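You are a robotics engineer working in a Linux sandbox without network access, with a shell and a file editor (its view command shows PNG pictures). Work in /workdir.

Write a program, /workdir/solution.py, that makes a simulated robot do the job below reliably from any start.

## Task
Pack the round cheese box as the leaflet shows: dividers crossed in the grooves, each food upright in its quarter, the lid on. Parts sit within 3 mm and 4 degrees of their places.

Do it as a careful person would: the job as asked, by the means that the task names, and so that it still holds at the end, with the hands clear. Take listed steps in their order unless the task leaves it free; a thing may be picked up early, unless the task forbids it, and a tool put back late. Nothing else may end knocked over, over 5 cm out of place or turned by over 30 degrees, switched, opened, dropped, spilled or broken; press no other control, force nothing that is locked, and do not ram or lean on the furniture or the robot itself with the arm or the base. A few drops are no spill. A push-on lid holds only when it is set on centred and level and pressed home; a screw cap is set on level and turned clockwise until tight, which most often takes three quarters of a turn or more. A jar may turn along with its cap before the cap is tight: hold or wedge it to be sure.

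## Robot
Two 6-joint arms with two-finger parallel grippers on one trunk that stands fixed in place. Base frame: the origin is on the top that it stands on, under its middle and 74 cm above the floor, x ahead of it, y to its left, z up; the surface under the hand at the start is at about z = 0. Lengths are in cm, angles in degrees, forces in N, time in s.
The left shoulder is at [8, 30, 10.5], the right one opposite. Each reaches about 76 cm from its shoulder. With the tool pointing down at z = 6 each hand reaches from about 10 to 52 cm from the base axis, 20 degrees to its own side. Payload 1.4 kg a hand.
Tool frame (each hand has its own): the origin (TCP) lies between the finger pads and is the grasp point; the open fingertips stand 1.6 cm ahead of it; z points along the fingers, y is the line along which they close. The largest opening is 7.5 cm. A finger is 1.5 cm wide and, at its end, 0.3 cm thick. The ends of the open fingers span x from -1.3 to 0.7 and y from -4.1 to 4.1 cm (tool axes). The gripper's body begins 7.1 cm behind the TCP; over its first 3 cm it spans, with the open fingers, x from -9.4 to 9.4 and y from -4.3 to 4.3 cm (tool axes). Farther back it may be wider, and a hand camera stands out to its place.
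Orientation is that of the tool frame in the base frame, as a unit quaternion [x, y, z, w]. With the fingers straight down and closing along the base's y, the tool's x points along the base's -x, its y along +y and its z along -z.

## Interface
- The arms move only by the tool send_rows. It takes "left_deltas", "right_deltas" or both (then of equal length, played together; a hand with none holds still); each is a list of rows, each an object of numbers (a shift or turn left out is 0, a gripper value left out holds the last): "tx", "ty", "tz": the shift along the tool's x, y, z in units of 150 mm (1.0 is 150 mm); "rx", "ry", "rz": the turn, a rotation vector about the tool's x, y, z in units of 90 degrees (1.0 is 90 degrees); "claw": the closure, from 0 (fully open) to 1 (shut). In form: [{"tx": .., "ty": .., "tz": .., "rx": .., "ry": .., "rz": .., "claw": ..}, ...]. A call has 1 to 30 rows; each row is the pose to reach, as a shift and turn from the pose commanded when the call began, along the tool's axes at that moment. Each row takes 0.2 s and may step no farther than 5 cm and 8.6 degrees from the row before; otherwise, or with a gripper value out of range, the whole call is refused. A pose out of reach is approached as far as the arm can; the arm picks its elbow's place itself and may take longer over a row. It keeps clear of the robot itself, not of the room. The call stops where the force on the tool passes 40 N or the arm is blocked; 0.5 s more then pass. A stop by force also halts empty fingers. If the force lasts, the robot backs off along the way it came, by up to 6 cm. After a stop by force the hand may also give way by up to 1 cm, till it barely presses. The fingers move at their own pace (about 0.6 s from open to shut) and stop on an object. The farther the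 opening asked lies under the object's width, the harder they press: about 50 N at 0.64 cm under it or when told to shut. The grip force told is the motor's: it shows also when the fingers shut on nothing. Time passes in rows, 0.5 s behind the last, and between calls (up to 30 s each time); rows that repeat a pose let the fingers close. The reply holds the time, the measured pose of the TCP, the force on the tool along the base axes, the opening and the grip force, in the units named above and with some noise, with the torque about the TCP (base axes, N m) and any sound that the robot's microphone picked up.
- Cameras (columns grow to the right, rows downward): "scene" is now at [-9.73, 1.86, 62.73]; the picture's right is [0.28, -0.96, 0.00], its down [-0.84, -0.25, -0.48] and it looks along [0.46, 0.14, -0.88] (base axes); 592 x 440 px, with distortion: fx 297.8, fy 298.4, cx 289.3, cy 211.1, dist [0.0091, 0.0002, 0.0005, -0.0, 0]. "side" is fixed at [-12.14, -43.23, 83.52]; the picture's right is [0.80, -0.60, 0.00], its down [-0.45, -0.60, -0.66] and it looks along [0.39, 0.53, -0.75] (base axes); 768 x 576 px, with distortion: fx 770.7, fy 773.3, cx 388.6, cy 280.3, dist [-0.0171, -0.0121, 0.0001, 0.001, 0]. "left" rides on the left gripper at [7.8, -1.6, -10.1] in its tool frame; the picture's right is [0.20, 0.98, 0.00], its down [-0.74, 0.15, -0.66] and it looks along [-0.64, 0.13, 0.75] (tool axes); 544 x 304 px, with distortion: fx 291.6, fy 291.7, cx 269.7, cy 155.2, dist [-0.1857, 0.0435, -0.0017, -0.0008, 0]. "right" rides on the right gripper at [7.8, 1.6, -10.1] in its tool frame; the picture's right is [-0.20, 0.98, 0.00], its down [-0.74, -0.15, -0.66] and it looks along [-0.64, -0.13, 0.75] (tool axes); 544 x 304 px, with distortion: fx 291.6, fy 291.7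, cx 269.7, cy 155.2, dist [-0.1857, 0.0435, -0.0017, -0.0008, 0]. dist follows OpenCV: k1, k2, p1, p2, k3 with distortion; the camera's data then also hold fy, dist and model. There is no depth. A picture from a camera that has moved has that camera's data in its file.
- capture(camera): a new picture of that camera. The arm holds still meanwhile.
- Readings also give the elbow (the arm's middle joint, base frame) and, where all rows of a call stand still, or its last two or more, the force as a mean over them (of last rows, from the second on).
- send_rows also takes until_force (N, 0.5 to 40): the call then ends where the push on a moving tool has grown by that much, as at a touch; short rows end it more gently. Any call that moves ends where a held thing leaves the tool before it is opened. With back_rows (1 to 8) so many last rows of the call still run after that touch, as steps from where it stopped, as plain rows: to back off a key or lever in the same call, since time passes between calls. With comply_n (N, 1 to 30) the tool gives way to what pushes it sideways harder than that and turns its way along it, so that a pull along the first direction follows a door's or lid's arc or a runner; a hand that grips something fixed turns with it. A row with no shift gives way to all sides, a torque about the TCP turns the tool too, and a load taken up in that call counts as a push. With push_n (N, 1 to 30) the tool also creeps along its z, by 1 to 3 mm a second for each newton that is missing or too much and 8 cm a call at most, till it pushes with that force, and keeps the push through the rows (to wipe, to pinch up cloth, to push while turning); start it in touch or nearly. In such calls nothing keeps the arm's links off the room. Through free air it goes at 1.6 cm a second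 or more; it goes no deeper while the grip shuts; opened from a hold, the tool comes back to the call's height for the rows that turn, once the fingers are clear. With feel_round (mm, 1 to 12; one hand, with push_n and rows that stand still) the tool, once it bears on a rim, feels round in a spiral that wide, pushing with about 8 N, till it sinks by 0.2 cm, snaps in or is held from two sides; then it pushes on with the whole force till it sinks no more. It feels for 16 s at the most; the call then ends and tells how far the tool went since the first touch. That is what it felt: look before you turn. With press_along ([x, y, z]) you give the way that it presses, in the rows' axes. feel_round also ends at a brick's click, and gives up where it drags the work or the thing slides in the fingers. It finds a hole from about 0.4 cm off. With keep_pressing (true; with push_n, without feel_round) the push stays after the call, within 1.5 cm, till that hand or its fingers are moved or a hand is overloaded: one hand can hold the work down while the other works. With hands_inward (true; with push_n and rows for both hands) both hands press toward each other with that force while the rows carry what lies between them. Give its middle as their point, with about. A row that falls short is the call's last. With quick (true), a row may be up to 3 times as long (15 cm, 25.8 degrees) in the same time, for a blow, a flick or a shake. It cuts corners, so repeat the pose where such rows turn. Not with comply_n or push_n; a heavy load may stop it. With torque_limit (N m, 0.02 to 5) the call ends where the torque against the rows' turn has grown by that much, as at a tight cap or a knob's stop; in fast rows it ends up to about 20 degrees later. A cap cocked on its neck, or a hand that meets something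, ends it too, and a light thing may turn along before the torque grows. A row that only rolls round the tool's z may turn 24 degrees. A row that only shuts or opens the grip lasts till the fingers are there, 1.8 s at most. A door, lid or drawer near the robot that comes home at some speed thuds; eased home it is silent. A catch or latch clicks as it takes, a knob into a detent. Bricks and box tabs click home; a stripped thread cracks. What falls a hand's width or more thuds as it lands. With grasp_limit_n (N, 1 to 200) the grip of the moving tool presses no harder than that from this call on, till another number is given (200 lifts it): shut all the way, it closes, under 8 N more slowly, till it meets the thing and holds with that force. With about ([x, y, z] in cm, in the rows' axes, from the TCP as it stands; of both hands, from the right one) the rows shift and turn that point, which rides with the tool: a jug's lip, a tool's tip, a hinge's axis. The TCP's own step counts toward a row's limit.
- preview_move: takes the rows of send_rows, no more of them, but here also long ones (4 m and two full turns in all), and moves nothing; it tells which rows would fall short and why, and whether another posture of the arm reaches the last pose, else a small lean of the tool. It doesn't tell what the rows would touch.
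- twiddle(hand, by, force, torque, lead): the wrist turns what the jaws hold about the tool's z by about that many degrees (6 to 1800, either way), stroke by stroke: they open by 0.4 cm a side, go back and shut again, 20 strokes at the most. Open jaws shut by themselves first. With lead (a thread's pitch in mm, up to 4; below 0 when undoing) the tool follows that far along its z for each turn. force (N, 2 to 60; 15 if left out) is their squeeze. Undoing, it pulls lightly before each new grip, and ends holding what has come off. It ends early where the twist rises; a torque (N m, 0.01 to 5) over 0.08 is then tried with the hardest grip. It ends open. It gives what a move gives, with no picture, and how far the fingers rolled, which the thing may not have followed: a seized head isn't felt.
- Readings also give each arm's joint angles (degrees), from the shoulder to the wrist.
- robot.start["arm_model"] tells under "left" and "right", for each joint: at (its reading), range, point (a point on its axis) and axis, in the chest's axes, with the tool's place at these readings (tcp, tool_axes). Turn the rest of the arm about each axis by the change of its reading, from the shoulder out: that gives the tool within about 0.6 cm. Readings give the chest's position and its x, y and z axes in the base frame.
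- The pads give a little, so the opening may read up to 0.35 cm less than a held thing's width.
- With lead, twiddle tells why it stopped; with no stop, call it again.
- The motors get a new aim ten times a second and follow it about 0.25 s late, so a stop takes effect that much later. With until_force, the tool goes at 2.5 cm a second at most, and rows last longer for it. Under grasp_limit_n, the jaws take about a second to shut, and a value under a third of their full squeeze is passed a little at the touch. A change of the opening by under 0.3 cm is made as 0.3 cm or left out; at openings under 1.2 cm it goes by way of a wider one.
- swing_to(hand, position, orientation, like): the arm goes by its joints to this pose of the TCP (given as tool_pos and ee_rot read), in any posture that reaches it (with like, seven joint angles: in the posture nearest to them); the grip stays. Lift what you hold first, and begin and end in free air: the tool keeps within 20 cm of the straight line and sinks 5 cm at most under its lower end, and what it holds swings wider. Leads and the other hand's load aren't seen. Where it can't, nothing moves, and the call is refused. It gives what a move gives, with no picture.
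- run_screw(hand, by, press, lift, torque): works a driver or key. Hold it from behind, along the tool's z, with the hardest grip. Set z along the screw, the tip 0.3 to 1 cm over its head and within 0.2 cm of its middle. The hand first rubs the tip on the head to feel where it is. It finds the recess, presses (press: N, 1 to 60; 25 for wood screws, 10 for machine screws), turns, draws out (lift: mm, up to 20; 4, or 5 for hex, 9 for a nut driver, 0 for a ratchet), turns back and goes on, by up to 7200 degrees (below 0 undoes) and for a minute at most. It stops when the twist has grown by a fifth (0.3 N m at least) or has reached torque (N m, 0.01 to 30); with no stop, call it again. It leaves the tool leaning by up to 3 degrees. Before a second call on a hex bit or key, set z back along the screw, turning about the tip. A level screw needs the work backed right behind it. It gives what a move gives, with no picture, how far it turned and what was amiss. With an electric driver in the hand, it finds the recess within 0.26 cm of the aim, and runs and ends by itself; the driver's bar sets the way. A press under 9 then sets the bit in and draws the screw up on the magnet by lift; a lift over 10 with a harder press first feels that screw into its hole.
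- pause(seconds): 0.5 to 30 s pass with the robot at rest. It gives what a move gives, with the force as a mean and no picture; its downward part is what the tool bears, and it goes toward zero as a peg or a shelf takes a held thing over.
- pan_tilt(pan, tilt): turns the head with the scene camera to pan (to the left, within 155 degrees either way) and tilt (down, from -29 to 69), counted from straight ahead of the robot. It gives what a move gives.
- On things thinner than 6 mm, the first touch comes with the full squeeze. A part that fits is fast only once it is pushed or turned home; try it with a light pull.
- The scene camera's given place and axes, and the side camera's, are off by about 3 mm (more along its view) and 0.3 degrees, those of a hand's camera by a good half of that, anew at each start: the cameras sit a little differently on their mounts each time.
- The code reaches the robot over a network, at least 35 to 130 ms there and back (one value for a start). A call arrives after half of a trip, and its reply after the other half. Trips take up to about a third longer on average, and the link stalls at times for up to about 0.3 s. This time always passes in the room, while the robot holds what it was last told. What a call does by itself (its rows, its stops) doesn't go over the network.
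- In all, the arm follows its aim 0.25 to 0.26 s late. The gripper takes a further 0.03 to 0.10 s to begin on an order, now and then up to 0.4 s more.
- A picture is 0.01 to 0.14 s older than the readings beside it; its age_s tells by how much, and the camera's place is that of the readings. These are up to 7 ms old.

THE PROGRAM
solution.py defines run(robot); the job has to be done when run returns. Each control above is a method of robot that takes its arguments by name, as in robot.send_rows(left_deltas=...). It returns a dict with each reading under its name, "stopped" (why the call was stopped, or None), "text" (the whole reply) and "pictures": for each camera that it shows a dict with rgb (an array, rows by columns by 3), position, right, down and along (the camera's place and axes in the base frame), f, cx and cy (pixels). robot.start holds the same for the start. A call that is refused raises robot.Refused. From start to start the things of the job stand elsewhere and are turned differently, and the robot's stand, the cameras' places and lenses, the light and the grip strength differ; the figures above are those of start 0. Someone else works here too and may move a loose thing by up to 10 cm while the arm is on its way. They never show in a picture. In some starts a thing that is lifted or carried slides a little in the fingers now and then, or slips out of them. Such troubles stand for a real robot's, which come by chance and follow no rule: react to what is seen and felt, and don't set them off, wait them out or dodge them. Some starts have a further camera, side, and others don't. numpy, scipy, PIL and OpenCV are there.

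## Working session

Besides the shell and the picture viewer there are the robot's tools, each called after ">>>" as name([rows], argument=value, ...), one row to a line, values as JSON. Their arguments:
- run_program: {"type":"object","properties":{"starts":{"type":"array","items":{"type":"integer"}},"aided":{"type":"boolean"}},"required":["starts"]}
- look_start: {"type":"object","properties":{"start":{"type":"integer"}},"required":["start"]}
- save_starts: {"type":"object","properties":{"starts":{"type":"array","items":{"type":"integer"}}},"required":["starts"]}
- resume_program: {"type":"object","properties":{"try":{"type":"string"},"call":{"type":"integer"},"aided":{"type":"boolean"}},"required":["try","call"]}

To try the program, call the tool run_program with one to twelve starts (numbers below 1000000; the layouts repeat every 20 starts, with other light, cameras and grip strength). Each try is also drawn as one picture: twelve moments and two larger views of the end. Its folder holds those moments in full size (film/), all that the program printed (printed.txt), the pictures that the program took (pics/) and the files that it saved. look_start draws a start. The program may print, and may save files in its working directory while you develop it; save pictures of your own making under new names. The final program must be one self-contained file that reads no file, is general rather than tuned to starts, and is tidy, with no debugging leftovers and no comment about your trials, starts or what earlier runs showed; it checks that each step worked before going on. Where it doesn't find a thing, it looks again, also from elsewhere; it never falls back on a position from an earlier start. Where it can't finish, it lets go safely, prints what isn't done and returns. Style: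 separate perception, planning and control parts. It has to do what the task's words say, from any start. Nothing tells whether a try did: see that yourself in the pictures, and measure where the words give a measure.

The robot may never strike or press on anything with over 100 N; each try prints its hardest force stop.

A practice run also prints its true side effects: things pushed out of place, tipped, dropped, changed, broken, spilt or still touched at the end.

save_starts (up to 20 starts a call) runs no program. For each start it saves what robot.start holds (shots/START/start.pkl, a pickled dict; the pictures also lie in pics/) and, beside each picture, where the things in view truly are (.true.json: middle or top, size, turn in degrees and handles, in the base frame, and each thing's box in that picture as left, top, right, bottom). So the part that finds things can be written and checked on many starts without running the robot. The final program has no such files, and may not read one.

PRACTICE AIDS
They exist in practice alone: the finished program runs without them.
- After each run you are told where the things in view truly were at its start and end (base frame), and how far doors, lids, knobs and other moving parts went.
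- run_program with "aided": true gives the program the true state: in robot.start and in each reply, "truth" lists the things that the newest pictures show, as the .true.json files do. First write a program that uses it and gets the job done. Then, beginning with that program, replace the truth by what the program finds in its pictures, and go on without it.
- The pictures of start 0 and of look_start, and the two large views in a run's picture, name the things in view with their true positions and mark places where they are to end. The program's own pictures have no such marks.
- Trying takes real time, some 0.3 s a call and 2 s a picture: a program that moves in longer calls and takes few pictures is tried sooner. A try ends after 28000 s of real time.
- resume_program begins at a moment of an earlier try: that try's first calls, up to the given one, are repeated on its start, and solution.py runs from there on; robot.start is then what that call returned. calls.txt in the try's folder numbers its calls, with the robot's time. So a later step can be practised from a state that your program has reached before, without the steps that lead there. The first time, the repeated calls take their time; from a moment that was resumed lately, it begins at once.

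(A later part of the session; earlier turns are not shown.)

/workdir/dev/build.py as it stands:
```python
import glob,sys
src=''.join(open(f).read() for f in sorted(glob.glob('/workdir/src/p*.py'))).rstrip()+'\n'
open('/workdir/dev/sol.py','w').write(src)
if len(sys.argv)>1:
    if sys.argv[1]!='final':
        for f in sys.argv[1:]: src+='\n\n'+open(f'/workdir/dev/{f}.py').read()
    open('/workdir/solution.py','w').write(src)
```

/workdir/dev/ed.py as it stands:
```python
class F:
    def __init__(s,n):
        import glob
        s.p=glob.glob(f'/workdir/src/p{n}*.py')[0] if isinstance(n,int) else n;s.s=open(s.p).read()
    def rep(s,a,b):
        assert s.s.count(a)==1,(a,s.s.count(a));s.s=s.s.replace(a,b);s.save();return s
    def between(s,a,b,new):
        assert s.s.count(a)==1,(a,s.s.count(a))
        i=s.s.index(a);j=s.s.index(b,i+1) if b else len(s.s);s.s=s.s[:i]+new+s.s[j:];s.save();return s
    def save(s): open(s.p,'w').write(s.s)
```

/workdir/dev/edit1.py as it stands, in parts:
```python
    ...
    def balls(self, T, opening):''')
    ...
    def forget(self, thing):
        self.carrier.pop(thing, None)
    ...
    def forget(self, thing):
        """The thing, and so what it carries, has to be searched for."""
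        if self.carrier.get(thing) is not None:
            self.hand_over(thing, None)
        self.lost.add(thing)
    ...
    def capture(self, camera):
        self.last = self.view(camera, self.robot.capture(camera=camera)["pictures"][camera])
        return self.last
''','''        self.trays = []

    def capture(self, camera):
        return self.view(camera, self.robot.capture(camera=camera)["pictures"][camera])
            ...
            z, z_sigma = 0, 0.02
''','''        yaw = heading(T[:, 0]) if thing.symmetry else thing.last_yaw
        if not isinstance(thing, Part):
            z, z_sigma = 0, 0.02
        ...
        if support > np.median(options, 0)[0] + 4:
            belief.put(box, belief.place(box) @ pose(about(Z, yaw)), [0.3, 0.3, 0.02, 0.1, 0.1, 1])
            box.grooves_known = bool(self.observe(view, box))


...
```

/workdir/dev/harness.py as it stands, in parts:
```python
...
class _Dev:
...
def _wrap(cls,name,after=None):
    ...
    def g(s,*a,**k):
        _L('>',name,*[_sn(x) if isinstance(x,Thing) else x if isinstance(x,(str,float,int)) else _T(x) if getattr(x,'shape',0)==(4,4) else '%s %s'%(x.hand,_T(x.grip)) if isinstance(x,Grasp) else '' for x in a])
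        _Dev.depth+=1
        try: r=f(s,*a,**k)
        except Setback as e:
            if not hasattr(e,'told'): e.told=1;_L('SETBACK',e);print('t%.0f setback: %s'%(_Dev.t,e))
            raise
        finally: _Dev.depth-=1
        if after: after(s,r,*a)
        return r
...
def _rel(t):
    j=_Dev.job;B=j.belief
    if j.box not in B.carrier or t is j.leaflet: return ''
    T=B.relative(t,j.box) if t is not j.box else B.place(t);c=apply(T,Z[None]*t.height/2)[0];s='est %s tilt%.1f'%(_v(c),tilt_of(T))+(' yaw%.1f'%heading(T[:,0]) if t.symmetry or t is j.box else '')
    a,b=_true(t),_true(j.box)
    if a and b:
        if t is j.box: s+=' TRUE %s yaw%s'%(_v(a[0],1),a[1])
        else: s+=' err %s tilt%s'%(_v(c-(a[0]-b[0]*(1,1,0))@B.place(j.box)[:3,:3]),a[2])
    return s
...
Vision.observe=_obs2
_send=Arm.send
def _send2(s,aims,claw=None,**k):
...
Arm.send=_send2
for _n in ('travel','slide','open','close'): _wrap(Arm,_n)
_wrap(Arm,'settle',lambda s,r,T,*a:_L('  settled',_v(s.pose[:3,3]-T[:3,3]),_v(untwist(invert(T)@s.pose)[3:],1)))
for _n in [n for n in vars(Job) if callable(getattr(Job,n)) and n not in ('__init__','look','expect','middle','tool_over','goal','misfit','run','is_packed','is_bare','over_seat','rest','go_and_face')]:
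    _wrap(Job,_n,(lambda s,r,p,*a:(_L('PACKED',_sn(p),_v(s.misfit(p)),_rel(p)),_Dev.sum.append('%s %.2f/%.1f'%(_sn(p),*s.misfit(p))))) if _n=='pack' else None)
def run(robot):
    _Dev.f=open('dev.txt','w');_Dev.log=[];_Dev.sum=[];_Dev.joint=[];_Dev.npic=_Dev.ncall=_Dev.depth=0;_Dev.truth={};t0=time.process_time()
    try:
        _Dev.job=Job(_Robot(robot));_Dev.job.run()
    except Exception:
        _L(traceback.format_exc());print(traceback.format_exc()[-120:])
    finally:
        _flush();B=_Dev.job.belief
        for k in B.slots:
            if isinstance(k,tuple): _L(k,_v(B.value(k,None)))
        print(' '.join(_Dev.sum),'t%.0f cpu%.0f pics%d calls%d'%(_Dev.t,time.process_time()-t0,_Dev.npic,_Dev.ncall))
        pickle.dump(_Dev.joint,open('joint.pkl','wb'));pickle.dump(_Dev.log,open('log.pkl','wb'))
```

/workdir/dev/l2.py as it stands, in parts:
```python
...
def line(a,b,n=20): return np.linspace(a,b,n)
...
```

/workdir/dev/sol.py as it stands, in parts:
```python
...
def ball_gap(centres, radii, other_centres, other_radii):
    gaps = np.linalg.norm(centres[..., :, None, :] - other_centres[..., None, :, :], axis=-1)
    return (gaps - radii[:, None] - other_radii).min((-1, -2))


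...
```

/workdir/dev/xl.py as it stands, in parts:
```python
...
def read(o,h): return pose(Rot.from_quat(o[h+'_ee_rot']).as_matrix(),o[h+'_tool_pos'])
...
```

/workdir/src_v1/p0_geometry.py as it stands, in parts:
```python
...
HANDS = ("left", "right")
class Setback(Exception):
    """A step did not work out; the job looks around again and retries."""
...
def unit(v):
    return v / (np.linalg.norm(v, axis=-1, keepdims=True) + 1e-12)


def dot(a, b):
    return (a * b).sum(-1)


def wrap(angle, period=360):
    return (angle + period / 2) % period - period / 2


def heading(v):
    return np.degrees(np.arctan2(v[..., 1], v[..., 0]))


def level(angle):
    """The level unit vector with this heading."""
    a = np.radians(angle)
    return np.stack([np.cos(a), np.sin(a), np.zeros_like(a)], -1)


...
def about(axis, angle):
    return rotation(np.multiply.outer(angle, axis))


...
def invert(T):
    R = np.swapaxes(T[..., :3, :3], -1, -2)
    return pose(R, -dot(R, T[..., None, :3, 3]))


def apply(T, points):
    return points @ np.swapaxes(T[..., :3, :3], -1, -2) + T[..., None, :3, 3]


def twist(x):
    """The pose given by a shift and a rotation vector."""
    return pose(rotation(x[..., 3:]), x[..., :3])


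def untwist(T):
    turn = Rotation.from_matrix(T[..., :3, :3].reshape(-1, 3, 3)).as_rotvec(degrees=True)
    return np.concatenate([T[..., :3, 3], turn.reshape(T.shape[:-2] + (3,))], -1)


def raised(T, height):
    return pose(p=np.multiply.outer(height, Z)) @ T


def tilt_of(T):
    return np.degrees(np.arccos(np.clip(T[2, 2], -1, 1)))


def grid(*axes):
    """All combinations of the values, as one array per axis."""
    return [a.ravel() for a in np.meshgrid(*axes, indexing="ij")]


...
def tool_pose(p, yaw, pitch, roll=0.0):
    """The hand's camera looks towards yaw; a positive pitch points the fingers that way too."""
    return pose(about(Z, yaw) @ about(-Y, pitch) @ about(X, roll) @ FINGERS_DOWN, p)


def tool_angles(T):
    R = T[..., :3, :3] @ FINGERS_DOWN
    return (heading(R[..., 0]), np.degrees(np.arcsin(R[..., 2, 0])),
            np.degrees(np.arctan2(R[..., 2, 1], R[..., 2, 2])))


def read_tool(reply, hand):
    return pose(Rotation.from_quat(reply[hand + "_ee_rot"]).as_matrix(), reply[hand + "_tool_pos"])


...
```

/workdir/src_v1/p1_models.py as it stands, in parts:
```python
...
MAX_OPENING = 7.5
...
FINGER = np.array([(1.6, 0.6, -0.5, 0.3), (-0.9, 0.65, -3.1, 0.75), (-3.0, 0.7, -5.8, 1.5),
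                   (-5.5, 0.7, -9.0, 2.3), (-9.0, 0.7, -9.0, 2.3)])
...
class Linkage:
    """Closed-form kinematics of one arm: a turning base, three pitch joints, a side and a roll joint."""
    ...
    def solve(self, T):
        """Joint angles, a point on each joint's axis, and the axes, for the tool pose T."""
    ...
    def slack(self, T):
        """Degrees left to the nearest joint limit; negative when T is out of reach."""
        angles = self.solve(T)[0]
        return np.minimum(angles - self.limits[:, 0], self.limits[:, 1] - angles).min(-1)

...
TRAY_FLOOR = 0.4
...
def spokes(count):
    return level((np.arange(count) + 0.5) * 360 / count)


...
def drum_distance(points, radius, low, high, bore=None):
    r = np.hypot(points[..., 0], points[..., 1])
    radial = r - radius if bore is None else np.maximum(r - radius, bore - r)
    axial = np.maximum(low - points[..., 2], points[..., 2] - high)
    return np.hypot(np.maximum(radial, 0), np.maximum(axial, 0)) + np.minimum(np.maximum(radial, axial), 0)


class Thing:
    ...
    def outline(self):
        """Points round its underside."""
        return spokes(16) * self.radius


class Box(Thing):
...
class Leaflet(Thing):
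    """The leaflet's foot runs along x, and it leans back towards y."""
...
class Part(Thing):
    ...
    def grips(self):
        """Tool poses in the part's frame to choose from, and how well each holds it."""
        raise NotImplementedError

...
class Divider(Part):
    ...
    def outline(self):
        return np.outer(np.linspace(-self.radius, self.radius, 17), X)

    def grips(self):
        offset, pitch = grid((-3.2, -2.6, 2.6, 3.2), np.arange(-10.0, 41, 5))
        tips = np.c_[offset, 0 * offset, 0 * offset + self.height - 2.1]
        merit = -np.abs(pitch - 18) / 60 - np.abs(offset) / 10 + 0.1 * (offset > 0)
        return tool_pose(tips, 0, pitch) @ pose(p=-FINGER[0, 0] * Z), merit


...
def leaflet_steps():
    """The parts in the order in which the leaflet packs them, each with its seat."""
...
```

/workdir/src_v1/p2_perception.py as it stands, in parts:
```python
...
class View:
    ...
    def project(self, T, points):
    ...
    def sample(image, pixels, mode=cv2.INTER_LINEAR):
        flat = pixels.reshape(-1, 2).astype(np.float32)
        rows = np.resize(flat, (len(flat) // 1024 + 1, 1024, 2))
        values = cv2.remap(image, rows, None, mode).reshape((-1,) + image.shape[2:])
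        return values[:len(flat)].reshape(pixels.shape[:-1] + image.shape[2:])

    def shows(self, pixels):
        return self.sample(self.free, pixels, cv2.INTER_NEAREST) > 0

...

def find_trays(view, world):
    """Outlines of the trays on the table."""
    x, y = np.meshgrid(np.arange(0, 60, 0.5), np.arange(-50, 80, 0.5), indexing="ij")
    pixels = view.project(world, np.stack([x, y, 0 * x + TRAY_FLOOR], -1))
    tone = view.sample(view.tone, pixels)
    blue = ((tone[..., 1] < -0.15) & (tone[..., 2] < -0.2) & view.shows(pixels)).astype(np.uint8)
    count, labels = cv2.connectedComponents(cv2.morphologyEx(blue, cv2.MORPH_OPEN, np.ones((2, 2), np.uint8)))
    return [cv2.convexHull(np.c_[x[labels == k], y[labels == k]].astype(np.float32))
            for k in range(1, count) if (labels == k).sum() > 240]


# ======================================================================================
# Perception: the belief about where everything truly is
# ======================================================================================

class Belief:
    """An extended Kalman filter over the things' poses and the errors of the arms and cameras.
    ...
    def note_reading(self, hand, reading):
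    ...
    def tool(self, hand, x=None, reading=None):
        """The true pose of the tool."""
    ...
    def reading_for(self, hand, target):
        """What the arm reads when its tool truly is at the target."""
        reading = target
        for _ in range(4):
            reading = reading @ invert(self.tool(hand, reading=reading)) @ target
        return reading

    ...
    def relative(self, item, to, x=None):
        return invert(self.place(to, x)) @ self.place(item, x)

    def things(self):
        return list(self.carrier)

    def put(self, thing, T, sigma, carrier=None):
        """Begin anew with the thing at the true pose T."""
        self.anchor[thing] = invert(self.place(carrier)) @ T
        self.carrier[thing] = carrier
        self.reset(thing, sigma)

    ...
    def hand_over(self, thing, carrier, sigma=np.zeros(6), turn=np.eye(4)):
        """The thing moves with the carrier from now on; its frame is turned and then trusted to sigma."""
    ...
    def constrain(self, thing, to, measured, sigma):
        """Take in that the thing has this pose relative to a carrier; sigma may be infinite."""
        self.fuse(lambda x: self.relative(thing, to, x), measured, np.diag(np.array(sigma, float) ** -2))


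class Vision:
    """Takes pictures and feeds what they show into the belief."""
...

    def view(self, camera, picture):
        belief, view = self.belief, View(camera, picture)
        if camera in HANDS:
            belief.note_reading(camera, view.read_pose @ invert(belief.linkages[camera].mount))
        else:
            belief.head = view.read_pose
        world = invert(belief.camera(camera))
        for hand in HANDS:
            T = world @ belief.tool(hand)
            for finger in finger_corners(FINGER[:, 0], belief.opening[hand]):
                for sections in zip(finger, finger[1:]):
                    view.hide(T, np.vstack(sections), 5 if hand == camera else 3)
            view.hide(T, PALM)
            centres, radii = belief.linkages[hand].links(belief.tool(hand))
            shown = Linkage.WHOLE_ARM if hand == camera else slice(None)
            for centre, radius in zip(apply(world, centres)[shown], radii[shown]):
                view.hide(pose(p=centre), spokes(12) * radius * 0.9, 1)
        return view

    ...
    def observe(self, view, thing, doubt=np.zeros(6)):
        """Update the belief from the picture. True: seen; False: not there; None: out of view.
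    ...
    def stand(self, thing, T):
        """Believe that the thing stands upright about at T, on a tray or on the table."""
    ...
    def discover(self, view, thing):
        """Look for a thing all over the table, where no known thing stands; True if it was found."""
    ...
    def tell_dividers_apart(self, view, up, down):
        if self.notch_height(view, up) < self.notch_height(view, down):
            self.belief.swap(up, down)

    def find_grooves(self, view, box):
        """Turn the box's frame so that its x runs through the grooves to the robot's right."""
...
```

```bash
cd /workdir/dev; python - <<'E'
s=open('edit1.py').read()
s=s.replace('''        yaw = heading(T[:, 0]) if thing.symmetry else thing.last_yaw
''','''        if thing.symmetry:
            yaw = heading(T[:, 0])
        else:
            yaw = heading(self.belief.place(thing)[:, 0]) if thing in self.belief.carrier else -90
''')
s=s.replace('''            belief.put(box, belief.place(box) @ pose(about(Z, yaw)), [0.3, 0.3, 0.02, 0.1, 0.1, 1])
            box.grooves_known = bool(self.observe(view, box))
''','''            belief.hand_over(box, None, [0.05, 0.05, 0, 0, 0, 1], pose(about(Z, yaw)))
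            box.grooves_known = True
''')
open('edit1.py','w').write(s)
E
python edit1.py
cat > ../src/p3_planning.py <<'E'
# ======================================================================================
# Planning
# ======================================================================================

CARRY_HEIGHT = Box.height + 1.4  # of the lowest point of a hand or of what it carries
JOINT_MARGIN = 4

Grasp = namedtuple("Grasp", "hand grip turn score")


def other_hand(hand):
    return HANDS[hand == HANDS[0]]


def mast_distance(points):
    """The head's mast stands at the origin and leans back."""
    return np.minimum(drum_distance(points, 7.0, 0, 11),
                      drum_distance(points + np.multiply.outer(points[..., 2], 0.1 * X), 4.0, 0, 70))


def blend(count):
    """Fractions of a move, easing in and out; the largest step is about 1.5 / count."""
    s = np.arange(1, count + 1) / count
    return s * s * (3 - 2 * s)


def straight(start, end, step):
    """Poses along a straight line, no more than step apart."""
    move = untwist(invert(start) @ end)
    count = int(1.5 * max(np.linalg.norm(move[:3]) / step, np.linalg.norm(move[3:]) / 4)) + 1
    return start @ twist(np.outer(blend(count), move))


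class Planner:
    """Chooses poses and routes for the hands, from the belief."""

    def __init__(self, belief):
        self.belief, self.linkages = belief, belief.linkages
        self.random = np.random.default_rng(0)
        self.variety = 0.0  # how freely it departs from the best choice, which may have failed before

    def rest_pose(self, hand):
        """Out of the other arm's way and of the head's view, without swinging out to the right."""
        yaw, reach, height, pitch = (108, 40, 15, 20) if hand == "left" else (0, 24, 30, 50)
        return tool_pose(self.linkages[hand].base + reach * level(yaw) + height * Z, yaw, pitch)

    def distance(self, points, ignore=()):
        """From the points to the nearest thing that no hand holds."""
        belief = self.belief
        nearest = np.minimum(points[..., 2], mast_distance(points))
        for thing in belief.things():
            if thing not in ignore and belief.carrier[thing] not in HANDS:
                nearest = np.minimum(nearest, thing.distance(apply(invert(belief.place(thing)), points)))
        return nearest

    def arm_gap(self, hand, T, other_pose):
        centres, radii = self.linkages[hand].balls(T, MAX_OPENING)
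        others, other_radii = self.linkages[other_hand(hand)].balls(other_pose, MAX_OPENING)
        mine, theirs = [np.r_[0:len(r):9, np.flatnonzero(r)] for r in (radii, other_radii)]
        return ball_gap(centres[..., mine, :], radii[mine], others[theirs], other_radii[theirs])

    def clearance(self, hand, T, opening, ignore=()):
        """The least gap from the arm to the things."""
        centres, radii = self.linkages[hand].balls(T, opening)
        moving = np.arange(len(radii)) != np.argmax(radii)
        return (self.distance(centres[..., moving, :], ignore) - radii[moving]).min(-1)

    def freedom(self, hand, T):
        """Positive where the arm can take the true pose T; 1 or more where it can with ease."""
        linkage, reading = self.linkages[hand], self.belief.reading_for(hand, T, rounds=1)
        return np.minimum((linkage.slack(reading) - JOINT_MARGIN) / 12, linkage.self_gap(reading) / 2)

    def opening(self, hand, T, part):
        """How wide to open round the part at the tool pose T, sharing the room with its surroundings."""
        plays = np.linspace(*part.play, 8)
        room = [min(play / 2, self.clearance(hand, T, part.width + play, [part]) + 0.05) for play in plays]
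        return part.width + plays[np.argmax(room)]

    def rate(self, hand, part, places, grips):
        """How well the hand can grip or release the part at its places; -inf where it can't."""
        T = places @ grips
        lifted = raised(T, CARRY_HEIGHT - places[..., 2, 3].min())
        freedom = np.minimum(self.freedom(hand, T), self.freedom(hand, lifted))
        score, able = np.full(freedom.shape, -np.inf), freedom > 0
        if able.any():
            T = T[able]
            gap = self.clearance(hand, T, part.width + part.play[0], [part])
            apart = self.arm_gap(hand, T, self.rest_pose(other_hand(hand)))
            angles = self.linkages[hand].solve(T)[0]
            rating = (2 * np.minimum(gap / 0.5, 1) + 0.5 * np.minimum(gap, 1.5) + np.minimum(freedom[able], 1)
                      - np.abs(angles[:, 5]) / 300 - np.abs(angles[:, 4]) / 100
                      + self.variety * self.random.random(len(T)))
            score[able] = np.where((gap > -0.1) & (apart > 2.5), rating, -np.inf)
        return score

    def grasp(self, part, start, goal):
        """The best way to take the part from the start to the goal with one grip, or None."""
        (grips, merits), turns, options = part.grips(), part.turns(), []
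        for hand in HANDS:
            pick, place = (self.rate(hand, part, T @ turns, grips[:, None]) for T in (start, goal))
            scores = merits + pick.max(1) + place.max(1)
            k = scores.argmax()
            if np.isfinite(scores[k]):
                options.append(Grasp(hand, grips[k], turns[pick[k].argmax()], scores[k]))
        return max(options, default=None, key=lambda grasp: grasp.score)

    def turn_for(self, part, goal):
        """The best of its equal turns in which to bring the held part to the goal, or None."""
        hand, turns = self.belief.carrier[part], part.turns()
        scores = self.rate(hand, part, goal @ turns, self.belief.relative(hand, part))
        return turns[scores.argmax()] if np.isfinite(scores.max()) else None

    def relay(self, part, goal, spots):
        """One of the spots to which a hand can bring the part, for another grip to take it on to the goal."""
        here = self.belief.place(part)
        ring = spots[:, None] + 2 * Z + np.vstack([spokes(12) * (part.radius + 1), spokes(6) * part.radius / 2])
        spots = spots[self.distance(ring, [part]).min(1) > 1.5]
        reach = np.max([np.linalg.norm(spots - self.linkages[hand].base, axis=1) for hand in HANDS], 0)
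        for spot in spots[np.argsort(reach)][:40:5]:
            between = pose(about(Z, heading(here[:, 0])), spot)
            held = self.belief.carrier[part] in HANDS
            first = self.turn_for(part, between) if held else self.grasp(part, here, between)
            if first is not None and self.grasp(part, between, goal):
                return between
        raise Setback(f"the {part.name} can't be brought to its place")

    def viewpoint(self, hand, target, distance, yaw=None, pitch=25, keep_off=()):
        """A tool pose whose camera sees the target beside the fingers, as near to the wish as may be.

        keep_off are poses of the other hand that have to stay clear. None if there is no such pose.
        """
        linkage = self.linkages[hand]
        yaw = heading(target - linkage.base) if yaw is None else yaw
        yaws, pitches, distances = grid(yaw + np.arange(-100.0, 101, 10), pitch + np.arange(-15.0, 21, 5),
                                        distance * np.array([0.9, 1, 1.12, 1.25, 1.4]))
        T = tool_pose((0, 0, 0), yaws, pitches)
        camera = T @ linkage.mount
        T[:, :3, 3] = target - camera[:, :3, 3] - distances[:, None] * (camera[:, :3, :3] @ unit(Z - 0.24 * Y))
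        cost = (np.abs(yaws - yaw) / 40 + np.abs(pitches - pitch) / 20 + 4 * np.abs(distances / distance - 1)
                + self.variety * self.random.random(len(T)))
        able = (self.freedom(hand, T) > 0.4) & (T[:, 2, 3] > CARRY_HEIGHT + 1.6)
        T, cost = T[able], cost[able]
        links, sizes = linkage.links(T)
        share = np.linspace(0.1, 1, 7)
        sight = (T @ linkage.mount)[:, None, :3, 3] * (1 - share[:, None]) + np.outer(share, target)
        able = ((self.clearance(hand, T, MAX_OPENING) > 1.5)
                & (ball_gap(sight, share * distance / 4, links[:, Linkage.UPPER_ARM], sizes[Linkage.UPPER_ARM]) > 0))
        for other_pose in keep_off or [self.belief.tool(other_hand(hand))]:
            able &= self.arm_gap(hand, T, other_pose) > 3.5
        return T[able][cost[able].argmin()] if able.any() else None

    def route(self, hand, end, step):
        """Poses from the hand's place to the end, sweeping round the arm's base, over or past the things."""
        belief, linkage = self.belief, self.linkages[hand]

        def polar(T):
            out, (yaw, pitch, roll) = T[:3, 3] - linkage.base, tool_angles(T)
            return np.array([heading(out), np.hypot(*out[:2]), out[2], wrap(yaw - heading(out)), pitch, roll])

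        def poses(c):
            p = linkage.base + level(c[:, 0]) * c[:, 1:2] + np.outer(c[:, 2], Z)
            return tool_pose(p, c[:, 0] + c[:, 3], c[:, 4], c[:, 5])

        a, b, load = polar(belief.tool(hand)), polar(end), belief.load(hand)
        best = None
        for out, up, lean in ((0, 0, 0), (0, 4, 0), (-7, 0, 0), (7, 0, 0), (-7, 5, 0), (7, 5, 0), (0, 9, 15),
                              (-14, 5, 10), (12, 9, 15)):
            def path(s, detour=np.array([0, out, up, 0, 0 if load else lean, 0])):
                return poses(a + np.outer(s, b - a) + np.outer(np.sin(np.pi * s), detour))

            T = path(np.linspace(0, 1, 31))
            margins = [self.clearance(hand, T, belief.opening[hand]) - 1.2,
                       self.arm_gap(hand, T, belief.tool(other_hand(hand))) - 3,
                       3 * (self.freedom(hand, T) - 0.25)]
            if load:
                margins.append(self.distance(apply(T @ belief.relative(load, hand), load.outline())).min(-1) - 1)
            short = sum(min(0, m.min() - min(0, m[0], m[-1])) for m in margins)
            if best is None or short > best[0] + 0.1:
                best = short, path, T
            if short > -0.1:
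                break
        short, path, T = best
        if short < -1.2:
            raise Setback(f"there is no clear route for the {hand} hand")
        moves = untwist(invert(T[:-1]) @ T[1:])
        pace = max(np.linalg.norm(moves[:, :3], axis=1).max() / step, np.linalg.norm(moves[:, 3:], axis=1).max() / 7)
        return path(blend(int(1.5 * 30 * pace) + 2))


E
cat > ../src/p4_control.py <<'E'
# ======================================================================================
# Control
# ======================================================================================

class Arm:
    """Moves one hand to true poses, by way of the belief's calibration."""

    def __init__(self, robot, belief, planner, hand):
        self.robot, self.belief, self.planner, self.hand = robot, belief, planner, hand
        self.linkage = belief.linkages[hand]
        self.aim = belief.reading[hand]  # the pose last commanded

    @property
    def pose(self):
        return self.belief.tool(self.hand)

    @property
    def opening(self):
        return self.belief.opening[self.hand]

    def joints(self, T=None):
        return self.linkage.solve(self.belief.reading[self.hand] if T is None else T)[0]

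    def send(self, aims, opening=None, **options):
        """Command up to 30 poses. True if the call ran to its end, False if it stopped at a touch."""
        rows = [dict(zip(("tx", "ty", "tz", "rx", "ry", "rz"), move.tolist()))
                for move in untwist(invert(self.aim) @ aims) / (15, 15, 15, 90, 90, 90)]
        if opening is not None:
            rows[0]["claw"] = float(np.clip(1 - opening / MAX_OPENING, 0, 1))
        try:
            reply = self.robot.send_rows(**{self.hand + "_deltas": rows}, **options)
        except self.robot.Refused as refusal:
            raise Setback(f"a move of the {self.hand} hand was refused: {refusal}") from None
        for hand in HANDS:
            self.belief.note_reading(hand, read_tool(reply, hand))
            self.belief.opening[hand] = reply[hand + "_grip_width"]
        reading, stopped = self.belief.reading[self.hand], reply["stopped"]
        if stopped and "as much as was asked" in stopped:
            along = unit(aims[-1, :3, 3] - self.aim[:3, 3])
            self.aim = pose(p=along * (dot(reading[:3, 3] - self.aim[:3, 3], along) + 0.3)) @ self.aim
            return False
        if stopped or "out of reach" in reply["text"]:
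            self.aim = reading
            raise Setback(f"the {self.hand} hand was stopped: {stopped or 'out of reach'}")
        self.aim = aims[-1]
        return True

    @staticmethod
    def drag(turns):
        """By how much friction keeps the joints behind their command after these turns."""
        return 0.25 * np.tanh(turns / 0.4)

    def aim_for(self, target):
        reading = self.belief.reading_for(self.hand, target)
        return self.linkage.turned(reading, self.drag(self.joints(reading) - self.joints()))

    def follow(self, aims, **options):
        """Move through free air; what the arm then trails beyond its friction is made up for from now on."""
        before = self.joints()
        for part in np.array_split(np.concatenate([aims, aims[-1:]]), len(aims) // 30 + 1):
            self.send(part, **options)
        lag = self.joints(self.aim) - self.joints() - self.drag(self.joints() - before)
        self.aim = self.linkage.turned(self.aim, -0.3 * np.clip(lag, -2, 2))

    def travel(self, target, **options):
        """Go a long way, round whatever is in between."""
        route = self.planner.route(self.hand, target, 2.6 if self.belief.load(self.hand) else 3.8)
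        first, last = invert(self.pose) @ self.aim, invert(target) @ self.aim_for(target)
        self.follow(route @ first @ twist(np.outer(blend(len(route)), untwist(invert(first) @ last))), **options)

    def slide(self, target, step=1.5, **options):
        """Go in a straight line."""
        self.follow(straight(self.aim, self.aim_for(target), step), **options)

    def settle(self, target, tolerance):
        """Work the arm against its friction until it is at the target; height matters less."""
        for _ in range(7):
            shift, turn = self.pose[:3, 3] - target[:3, 3], untwist(invert(self.pose) @ target)[3:]
            if np.linalg.norm(shift * (1, 1, 0.4)) < tolerance and np.linalg.norm(turn) < 8 * tolerance:
                break
            self.slide(target, 1.0)

    def push(self, target, force):
        """Go straight towards the target until something resists with this force."""
        self.send(straight(self.aim, self.aim_for(target), 0.5)[:30], until_force=force)

    def rise(self, z):
        """Go straight up to this height of the tool."""
        if self.pose[2, 3] < z - 0.3:
            self.slide(raised(self.pose, z - self.pose[2, 3]))

    def open(self, opening):
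        self.send(np.array([self.aim] * 2), opening)

    def close(self, force):
        self.send(np.array([self.aim] * 7), 0, grasp_limit_n=force)
        for _ in range(3):
            before = self.opening
            self.send(self.aim[None])
            if abs(self.opening - before) < 0.06:
                break

    def holds(self, part):
        return max(part.width - 0.6, 0.15) < self.opening < part.width + 0.3


E
cat > ../src/p5_job.py <<'E'
# ======================================================================================
# The job
# ======================================================================================

NUDGED = np.array([0.5, 0.5, 0, 0, 0, 2])   # how far a standing thing may have been pushed
SLIPPED = np.array([0.4, 0, 0.4, 0, 5, 0])  # how far a held thing may have slid in the fingers
GRIPPED = np.array([0.06, 0.3, 0.04, 1.5, 0.4, 1.5])  # how far the fingers move it as they close
SET_DOWN = np.array([0.1, 0.1, 0.12, 1, 1, 0.5])      # and as they open
FREE = np.inf
ATTEMPTS = 14


class Job:
    def __init__(self, robot):
        self.belief = Belief(robot.start, {hand: Linkage(robot.start, hand) for hand in HANDS})
        self.vision, self.planner = Vision(robot, self.belief), Planner(self.belief)
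        self.arms = {hand: Arm(robot, self.belief, self.planner, hand) for hand in HANDS}
        self.box, self.leaflet, self.parts = Box(), Leaflet(), leaflet_steps()
        self.dividers, self.foods, self.lid = self.parts[:2], self.parts[2:-1], self.parts[-1]
        self.calibrated = set()

    # ---- looking

    def look(self, camera, *subjects):
        """Take a picture and update all that it shows; tells for each subject whether it was seen."""
        belief, view, seen = self.belief, self.vision.capture(camera), {}
        others = [thing for thing in belief.things()
                  if thing not in (*subjects, self.leaflet) and belief.carrier[thing] not in HANDS]
        for thing in sorted([*others, *subjects], key=lambda thing: thing is not self.box):
            doubt = SLIPPED if belief.carrier[thing] in HANDS else NUDGED
            seen[thing] = self.vision.observe(view, thing, doubt * (thing in subjects))
        return [seen[thing] for thing in subjects]

    def expect(self, camera, *subjects):
        for thing, seen in zip(subjects, self.look(camera, *subjects)):
            if seen is False:
                if self.belief.carrier[thing] is None:
                    self.belief.forget(thing)
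                raise Setback(f"the {thing.name} is not where it was expected")

    def middle(self, thing):
        return self.belief.place(thing)[:3, 3] + Z * thing.height / 2

    def face(self, hand, target, distance, turn=0, pitch=25):
        """Bring an empty hand's camera to bear on the target; False if that can't be done."""
        yaw = heading(target - self.belief.linkages[hand].base) + turn
        viewpoint = None if self.belief.load(hand) else self.planner.viewpoint(hand, target, distance, yaw, pitch)
        if viewpoint is not None:
            self.arms[hand].travel(viewpoint, opening=MAX_OPENING)
        return viewpoint is not None

    def rest(self, hand):
        arm, target = self.arms[hand], self.planner.rest_pose(hand)
        if np.linalg.norm(arm.pose[:3, 3] - target[:3, 3]) > 4:
            arm.travel(target)

    def vantages(self):
        """Pictures of the table: from the head, then from the hands as they go over it."""
        for hand in HANDS:
            self.rest(hand)
        yield self.vision.overview()
        for hand, bearings in (("left", (60, 20, -20, -55)), ("right", (15, 45))):
            for bearing in bearings:
                if self.face(hand, self.belief.linkages[hand].base + 30 * level(bearing), 32):
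                    yield self.vision.capture(hand)
                    yield self.vision.capture("scene")
            self.rest(hand)

    def missing(self):
        return [thing for thing in (self.box, self.leaflet, *self.parts)
                if thing in self.belief.lost or thing not in self.belief.carrier]

    def survey(self):
        """Check that the loose things are where they were, and search for those that are not."""
        belief, vision = self.belief, self.vision
        for count, view in enumerate(self.vantages()):
            for thing in belief.things():
                if belief.carrier[thing] is None and vision.observe(view, thing) is False and count == 0:
                    belief.forget(thing)
            sought = self.missing()
            if self.box in sought:
                self.box.grooves_known = False
                self.calibrated.clear()
            for thing in sought:
                vision.discover(view, thing)
            if set(self.dividers) & set(sought) and all(self.stands_loose(part) for part in self.dividers):
                vision.tell_dividers_apart(view, *self.dividers)
            if not self.missing():
                return
        raise Setback("not to be seen: " + ", ".join(thing.name for thing in self.missing()))

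    def stands_loose(self, part):
        return part in self.belief.things() and self.belief.carrier[part] is None

    def calibrate(self, hand):
        """Let the hand look at the box from a few sides, which tells the errors of its readings."""
        self.rest(other_hand(hand))
        for turn, pitch, distance in ((0, 22, 27), (40, 15, 23), (-40, 25, 24)):
            if self.face(hand, self.middle(self.box), distance, turn, pitch):
                self.expect(hand, self.box)
                if not self.box.grooves_known:
                    self.vision.find_grooves(self.vision.capture(hand), self.box)
        if not self.box.grooves_known:
            raise Setback("the grooves of the box are not to be seen")
        self.calibrated.add(hand)

    def inspect(self):
        """Look at the foods in the box from several sides."""
        hand = min(HANDS, key=lambda hand: np.linalg.norm(self.middle(self.box) - self.belief.linkages[hand].base))
        self.rest(other_hand(hand))
        unseen = set(self.foods)
        for turn in (70, 0, -70):
            if self.face(hand, self.middle(self.box) + Z, 21, turn, 5):
                box_seen, *seen = self.look(hand, self.box, *self.foods)
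                if box_seen is False:
                    raise Setback("the box is not where it was expected")
                unseen -= {food for food, sight in zip(self.foods, seen) if sight}
        for food in unseen:
            self.belief.forget(food)
        if unseen:
            raise Setback("not in its quarter: " + ", ".join(food.name for food in unseen))

    def misfit(self, part):
        """How far the part is from its seat, in cm and in degrees."""
        T = invert(part.seat) @ self.belief.relative(part, self.box)
        turn = abs(wrap(heading(T[:, 0]), part.symmetry)) if part.symmetry else 0
        return np.linalg.norm(T[:3, 3]), np.hypot(tilt_of(T), turn)

    def fits(self, part, tolerance=0.25):
        shift, turn = self.misfit(part)
        return shift < tolerance and turn < 3

    def is_packed(self, part):
        return part in self.belief.things() and self.belief.carrier[part] is self.box

    # ---- moving a part

    def pick(self, part, grasp):
        belief, arm, hand = self.belief, self.arms[grasp.hand], grasp.hand
        belief.hand_over(part, belief.carrier[part], turn=grasp.turn)
        tips = apply(grasp.grip, FINGER[:1, :1] * Z)[0, 2]

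        def target(height=0.0):
            return raised(belief.place(part) @ grasp.grip, height)

        self.rest(other_hand(hand))
        arm.travel(target(CARRY_HEIGHT + 0.5 - belief.place(part)[2, 3] - tips), opening=MAX_OPENING)
        self.expect(hand, part)
        opening, above = self.planner.opening(hand, target(), part), part.height - tips + 0.9
        arm.slide(target(above), opening=opening)
        self.expect(hand, part)
        arm.settle(target(above), (opening - part.width) / 8)
        arm.slide(target(), 0.8)
        arm.settle(target(), 0.13)
        arm.close(part.squeeze)
        if not arm.holds(part):
            arm.open(opening)
            belief.forget(part)
            raise Setback(f"the fingers did not get hold of the {part.name}")
        belief.hand_over(part, hand, GRIPPED)
        held = untwist(grasp.grip @ belief.relative(part, hand)) * (1, 0, 1, 0, 1, 0)
        belief.constrain(part, hand, invert(grasp.grip) @ twist(held), [FREE, 0.02, FREE, 0.25, FREE, 0.25])
        self.lift(hand)
        self.check_hold(part)

    def lift(self, hand):
        """Rise until the hand and its load are above the things."""
        arm, load = self.arms[hand], self.belief.load(hand)
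        lowest = apply(self.belief.place(load), load.outline())[:, 2].min() if load else arm.pose[2, 3] - 1.8
        arm.rise(arm.pose[2, 3] + CARRY_HEIGHT - lowest)

    def check_hold(self, part, *also):
        """Make sure that the part is still held, and see how it sits in the fingers."""
        hand = self.belief.carrier[part]
        if not self.arms[hand].holds(part):
            raise Setback(f"the {part.name} slipped out")
        self.expect(hand, *also, part)

    def tool_over(self, part, goal, height=0.0):
        """The tool pose that brings the held part to this height over the goal."""
        return raised(goal @ self.belief.relative(self.belief.carrier[part], part), height)

    def let_go(self, part, carrier):
        """Release the part, which comes to stand upright."""
        belief, arm = self.belief, self.arms[self.belief.carrier[part]]
        opening = self.planner.opening(arm.hand, arm.pose, part)
        belief.hand_over(part, carrier, SET_DOWN)
        if part is not self.lid:
            T = belief.relative(part, carrier)
            upright = pose(about(Z, heading(T[:, 0])), (*T[:2, 3], Box.floor if carrier else TRAY_FLOOR))
            belief.constrain(part, carrier, upright, [FREE, FREE, 0.02, 0.15, 0.15, FREE])
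        arm.open(opening)
        self.lift(arm.hand)

    def set_aside(self, part, spot):
        """Stand the held part on a free spot of a tray."""
        arm, goal = self.arms[self.belief.carrier[part]], spot @ self.turn_for(part, spot)
        arm.travel(self.tool_over(part, goal, CARRY_HEIGHT - goal[2, 3]))
        self.check_hold(part)
        arm.slide(self.tool_over(part, goal), 0.8)
        arm.settle(self.tool_over(part, goal), 0.15)
        self.let_go(part, None)

    def turn_for(self, part, goal):
        turn = self.planner.turn_for(part, goal)
        if turn is None:
            raise Setback(f"the hand can't bring the {part.name} to its place")
        return turn

    def seat(self, part):
        return self.belief.place(self.box) @ part.seat

    def place_food(self, food, turn):
        arm, high = self.arms[self.belief.carrier[food]], CARRY_HEIGHT - Box.floor

        def target(height=0.0):
            return self.tool_over(food, self.seat(food) @ turn, height)

        arm.travel(target(high))
        self.check_hold(food, self.box)
        arm.slide(target(Box.height - 0.2))
        arm.settle(target(Box.height - 0.2), 0.15)
        self.check_hold(food, self.box)
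        arm.slide(target(0.5), 1.0)
        self.look(arm.hand, self.box)
        arm.settle(target(), 0.06)
        self.let_go(food, self.box)
        self.look(arm.hand, self.box, food)

    def watcher(self, part, goal):
        """Bring the free hand's camera to where it sees the part go into the box from the side."""
        busy = self.belief.carrier[part]
        hand, target = other_hand(busy), goal[:3, 3] * (1, 1, 0) + 6 * Z
        yaw = heading(target - self.belief.linkages[hand].base)
        if part.symmetry:
            yaw += np.clip(wrap(heading(goal[:, 1]) - yaw, 180), -25, 25)
        viewpoint = self.planner.viewpoint(hand, target, 27, yaw, 32,
                                           [self.arms[busy].pose, self.tool_over(part, goal)])
        if viewpoint is None:
            return busy
        self.arms[hand].travel(viewpoint, opening=MAX_OPENING)
        return hand

    def place_fitting(self, part, turn):
        """Push a divider into its grooves, or the lid onto the box, while the other hand watches."""
        arm, seat = self.arms[self.belief.carrier[part]], part.seat[2, 3]

        def target(height):
            return self.tool_over(part, self.seat(part) @ turn, height)

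        arm.travel(target(CARRY_HEIGHT - seat))
        self.check_hold(part, self.box)
        watcher, entry = self.watcher(part, self.seat(part) @ turn), part.entry + 0.5 - seat
        self.expect(watcher, self.box, part)
        for force in part.pushes:
            arm.slide(target(entry))
            self.check_hold(part, self.box)
            self.expect(watcher, self.box, part)
            arm.settle(target(entry), 0.07)
            arm.push(target(-force / 6), force)
            self.look(watcher, self.box, part)
            if self.fits(part):
                self.let_go(part, self.box)
                self.box.filled = {divider.yaw for divider in self.dividers if self.is_packed(divider)}
                self.expect(watcher, self.box, part)
                return
        raise Setback(f"the {part.name} did not go home")

    def pack(self, part):
        """Bring the part to its seat, by way of a spot on a tray if one grip won't do."""
        belief, planner = self.belief, self.planner
        for _ in range(2):
            spot = None
            if belief.carrier[part] not in HANDS:
                grasp = planner.grasp(part, belief.place(part), self.seat(part))
                if grasp is None:
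                    spot = planner.relay(part, self.seat(part), self.vision.bare_spots(part))
                    grasp = planner.grasp(part, belief.place(part), spot)
                self.pick(part, grasp)
            self.rest(other_hand(belief.carrier[part]))
            turn = planner.turn_for(part, self.seat(part))
            if turn is not None:
                (self.place_food if part in self.foods else self.place_fitting)(part, turn)
                return
            self.set_aside(part, planner.relay(part, self.seat(part), self.vision.bare_spots(part))
                           if spot is None else spot)
        raise Setback(f"the {part.name} can't be brought to its place")

    # ---- the whole job

    def withdraw(self):
        """Take both hands up from whatever they were doing, and note what they have lost."""
        for hand, arm in self.arms.items():
            load = self.belief.load(hand)
            if load and not arm.holds(load):
                self.belief.forget(load)
            self.lift(hand)

    def work(self):
        """Do whatever is still to be done."""
        self.withdraw()
        self.survey()
        for hand in reversed(HANDS):
            if hand not in self.calibrated and not self.belief.load(hand):
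                self.calibrate(hand)
        for part in self.dividers + self.foods:
            if not self.is_packed(part):
                self.pack(part)
                self.planner.variety = 0
        if self.stands_loose(self.lid):
            for tolerance in (0.17, 0.2, 0.25):
                self.inspect()
                astray = [food for food in self.foods if not self.fits(food, tolerance)]
                if not astray:
                    break
                for food in astray:
                    self.pack(food)
        if not (self.is_packed(self.lid) and self.fits(self.lid)):
            self.pack(self.lid)
        for hand in HANDS:
            self.rest(hand)

    def run(self):
        for arm in self.arms.values():
            yaw = tool_angles(arm.pose)[0]
            arm.slide(tool_pose(arm.pose[:3, 3] - 14 * level(yaw) + 2 * Z, yaw, 10), 3)
        for _ in range(ATTEMPTS):
            try:
                self.work()
                return
            except Setback as setback:
                print(f"Setback: {setback}")
                self.planner.variety += 0.3


def run(robot):
    Job(robot).run()
E
cat > edit2.py <<'E'
from ed import F
f=F(2)
f.between('def find_trays(view, world):','# =====','''def find_trays(view, world):
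    """Outlines of the trays on the table, and their bare spots as rows of x, y and free radius."""
    cell = 0.5
    x, y = np.meshgrid(np.arange(0, 60, cell), np.arange(-50, 80, cell), indexing="ij")
    pixels = view.project(world, np.stack([x, y, 0 * x + TRAY_FLOOR], -1))
    tone = view.sample(view.tone, pixels)
    blue = ((tone[..., 1] < -0.15) & (tone[..., 2] < -0.2) & view.shows(pixels)).astype(np.uint8)
    count, labels = cv2.connectedComponents(cv2.morphologyEx(blue, cv2.MORPH_OPEN, np.ones((2, 2), np.uint8)))
    outlines = [cv2.convexHull(np.c_[x[labels == k], y[labels == k]].astype(np.float32))
                for k in range(1, count) if (labels == k).sum() > 240]
    room = cv2.distanceTransform(blue, cv2.DIST_L2, 5) * cell
    return outlines, np.stack([x, y, room], -1)[room > 0]


''')
f.rep('''        self.trays = []
''','''        self.trays, self.bare = [], np.zeros((0, 3))
''')
f.rep('''    def view(self, camera, picture):''','''    def overview(self):
        """A picture from the head, from which the trays are mapped."""
        view = self.capture("scene")
        self.trays, self.bare = find_trays(view, invert(self.belief.camera("scene")))
        return view

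    def bare_spots(self, part):
        """Spots on the trays with room for the part to stand."""
        return self.bare[self.bare[:, 2] > part.radius + 0.8] * (1, 1, 0) + TRAY_FLOOR * Z

    def view(self, camera, picture):''')
h=F('/workdir/dev/harness.py')
h.between('_send=Arm.send','for _n in (\'travel\'','')
h.rep("for _n in ('travel','slide','open','close')","for _n in ('travel','slide','open','close','push')")
h.rep("'is_packed','is_bare','over_seat','rest','go_and_face')","'is_packed','rest','face','missing','stands_loose','fits','seat','turn_for','vantages','check_hold','lift')")
h.rep("pickle.dump(_Dev.joint,open('joint.pkl','wb'));","")
h.rep(";print('t%.0f setback: %s'%(_Dev.t,e))","")
h.rep("if j.box not in B.carrier or t is j.leaflet","if j.box not in B.carrier or t is j.leaflet or t not in B.carrier")
E
python edit2.py; python build.py; cat t4.py t5.py
```

```text
from sol import *
import sol,common,time,sys
from dbg import *
np.set_printoptions(precision=1,suppress=True,linewidth=200)
for s in range(20):
    st,th=common.load(s)
    B=Belief(st,{h:Linkage(st,h) for h in HANDS});V=Vision(None,B)
    box=Box();parts=leaflet_steps();things=[box,Leaflet()]+parts
    t0=time.time();v=V.view('scene',st['pictures']['scene']);V.trays=find_trays(v,invert(B.camera('scene')))
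    ok=[V.discover(v,t) for t in things]
    V.tell_dividers_apart(v,*parts[:2]);line=''
    for t,o in zip(things,ok):
        if not o: line+=' MISSING '+t.name;continue
        T=B.place(t);e=T[:2,3]-th[TN[t.name]]['centre'][:2]
        if t.name=='leaflet': line+=' leaf%s'%e
        elif np.linalg.norm(e)>.9 or abs(T[2,3]-th[TN[t.name]]['foot_top_z'][0])>.1: line+=' BAD %s %s z%.1f'%(t.name,e,T[2,3])
    print(s,'%.1fs'%(time.time()-t0),len(V.trays),'%.2f %.2f'%tuple(V.notch_height(v,d) for d in parts[:2]),line)
from sol import *
import sol,common,time,sys
from dbg import *
np.set_printoptions(precision=1,suppress=True,linewidth=200)
for s in range(20):
    st,th=common.load(s)
    B=Belief(st,{h:Linkage(st,h) for h in HANDS});P=Planner(B)
    box=Box();parts=leaflet_steps();leaf=Leaflet()
    for t in [box,leaf]+parts:
        x=th[TN[t.name]];T=pose(about(Z,x['yaw']),x['centre'][:2]+[x['foot_top_z'][0]])
        if t is leaf: T=T@pose(p=-9.3*Y)
        B.put(t,T,[.1]*6)
    line='';t0=time.time()
    for p in parts:
        goal=B.place(box)@p.seat;g=P.grasp(p,goal)
        if g is None: line+=' | %s NONE'%p.name[:4]
        else:
            pk=B.place(p)@g.pick_turn@g.grip;pl=goal@g.place_turn@g.grip;tip=apply(g.grip,Z[None]*1.6)[0]
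            line+=' | %s %d>%d p%d o%.1f d%.1f c%.2f s%.1f'%(g.hand[0].upper(),tool_angles(pk)[0],tool_angles(pl)[0],round(tool_angles(pl)[1]),tip[0],p.height-tip[2],P.clearance(g.hand,pl,p.width+p.release,[p]),g.score)
        B.put(p,goal,[.1]*6,box)
    print(s,line)
print(time.time()-t0,[(P.linkages[h].slack(P.rest_pose(h)),P.linkages[h].solve(P.rest_pose(h))[0]) for h in HANDS])
```

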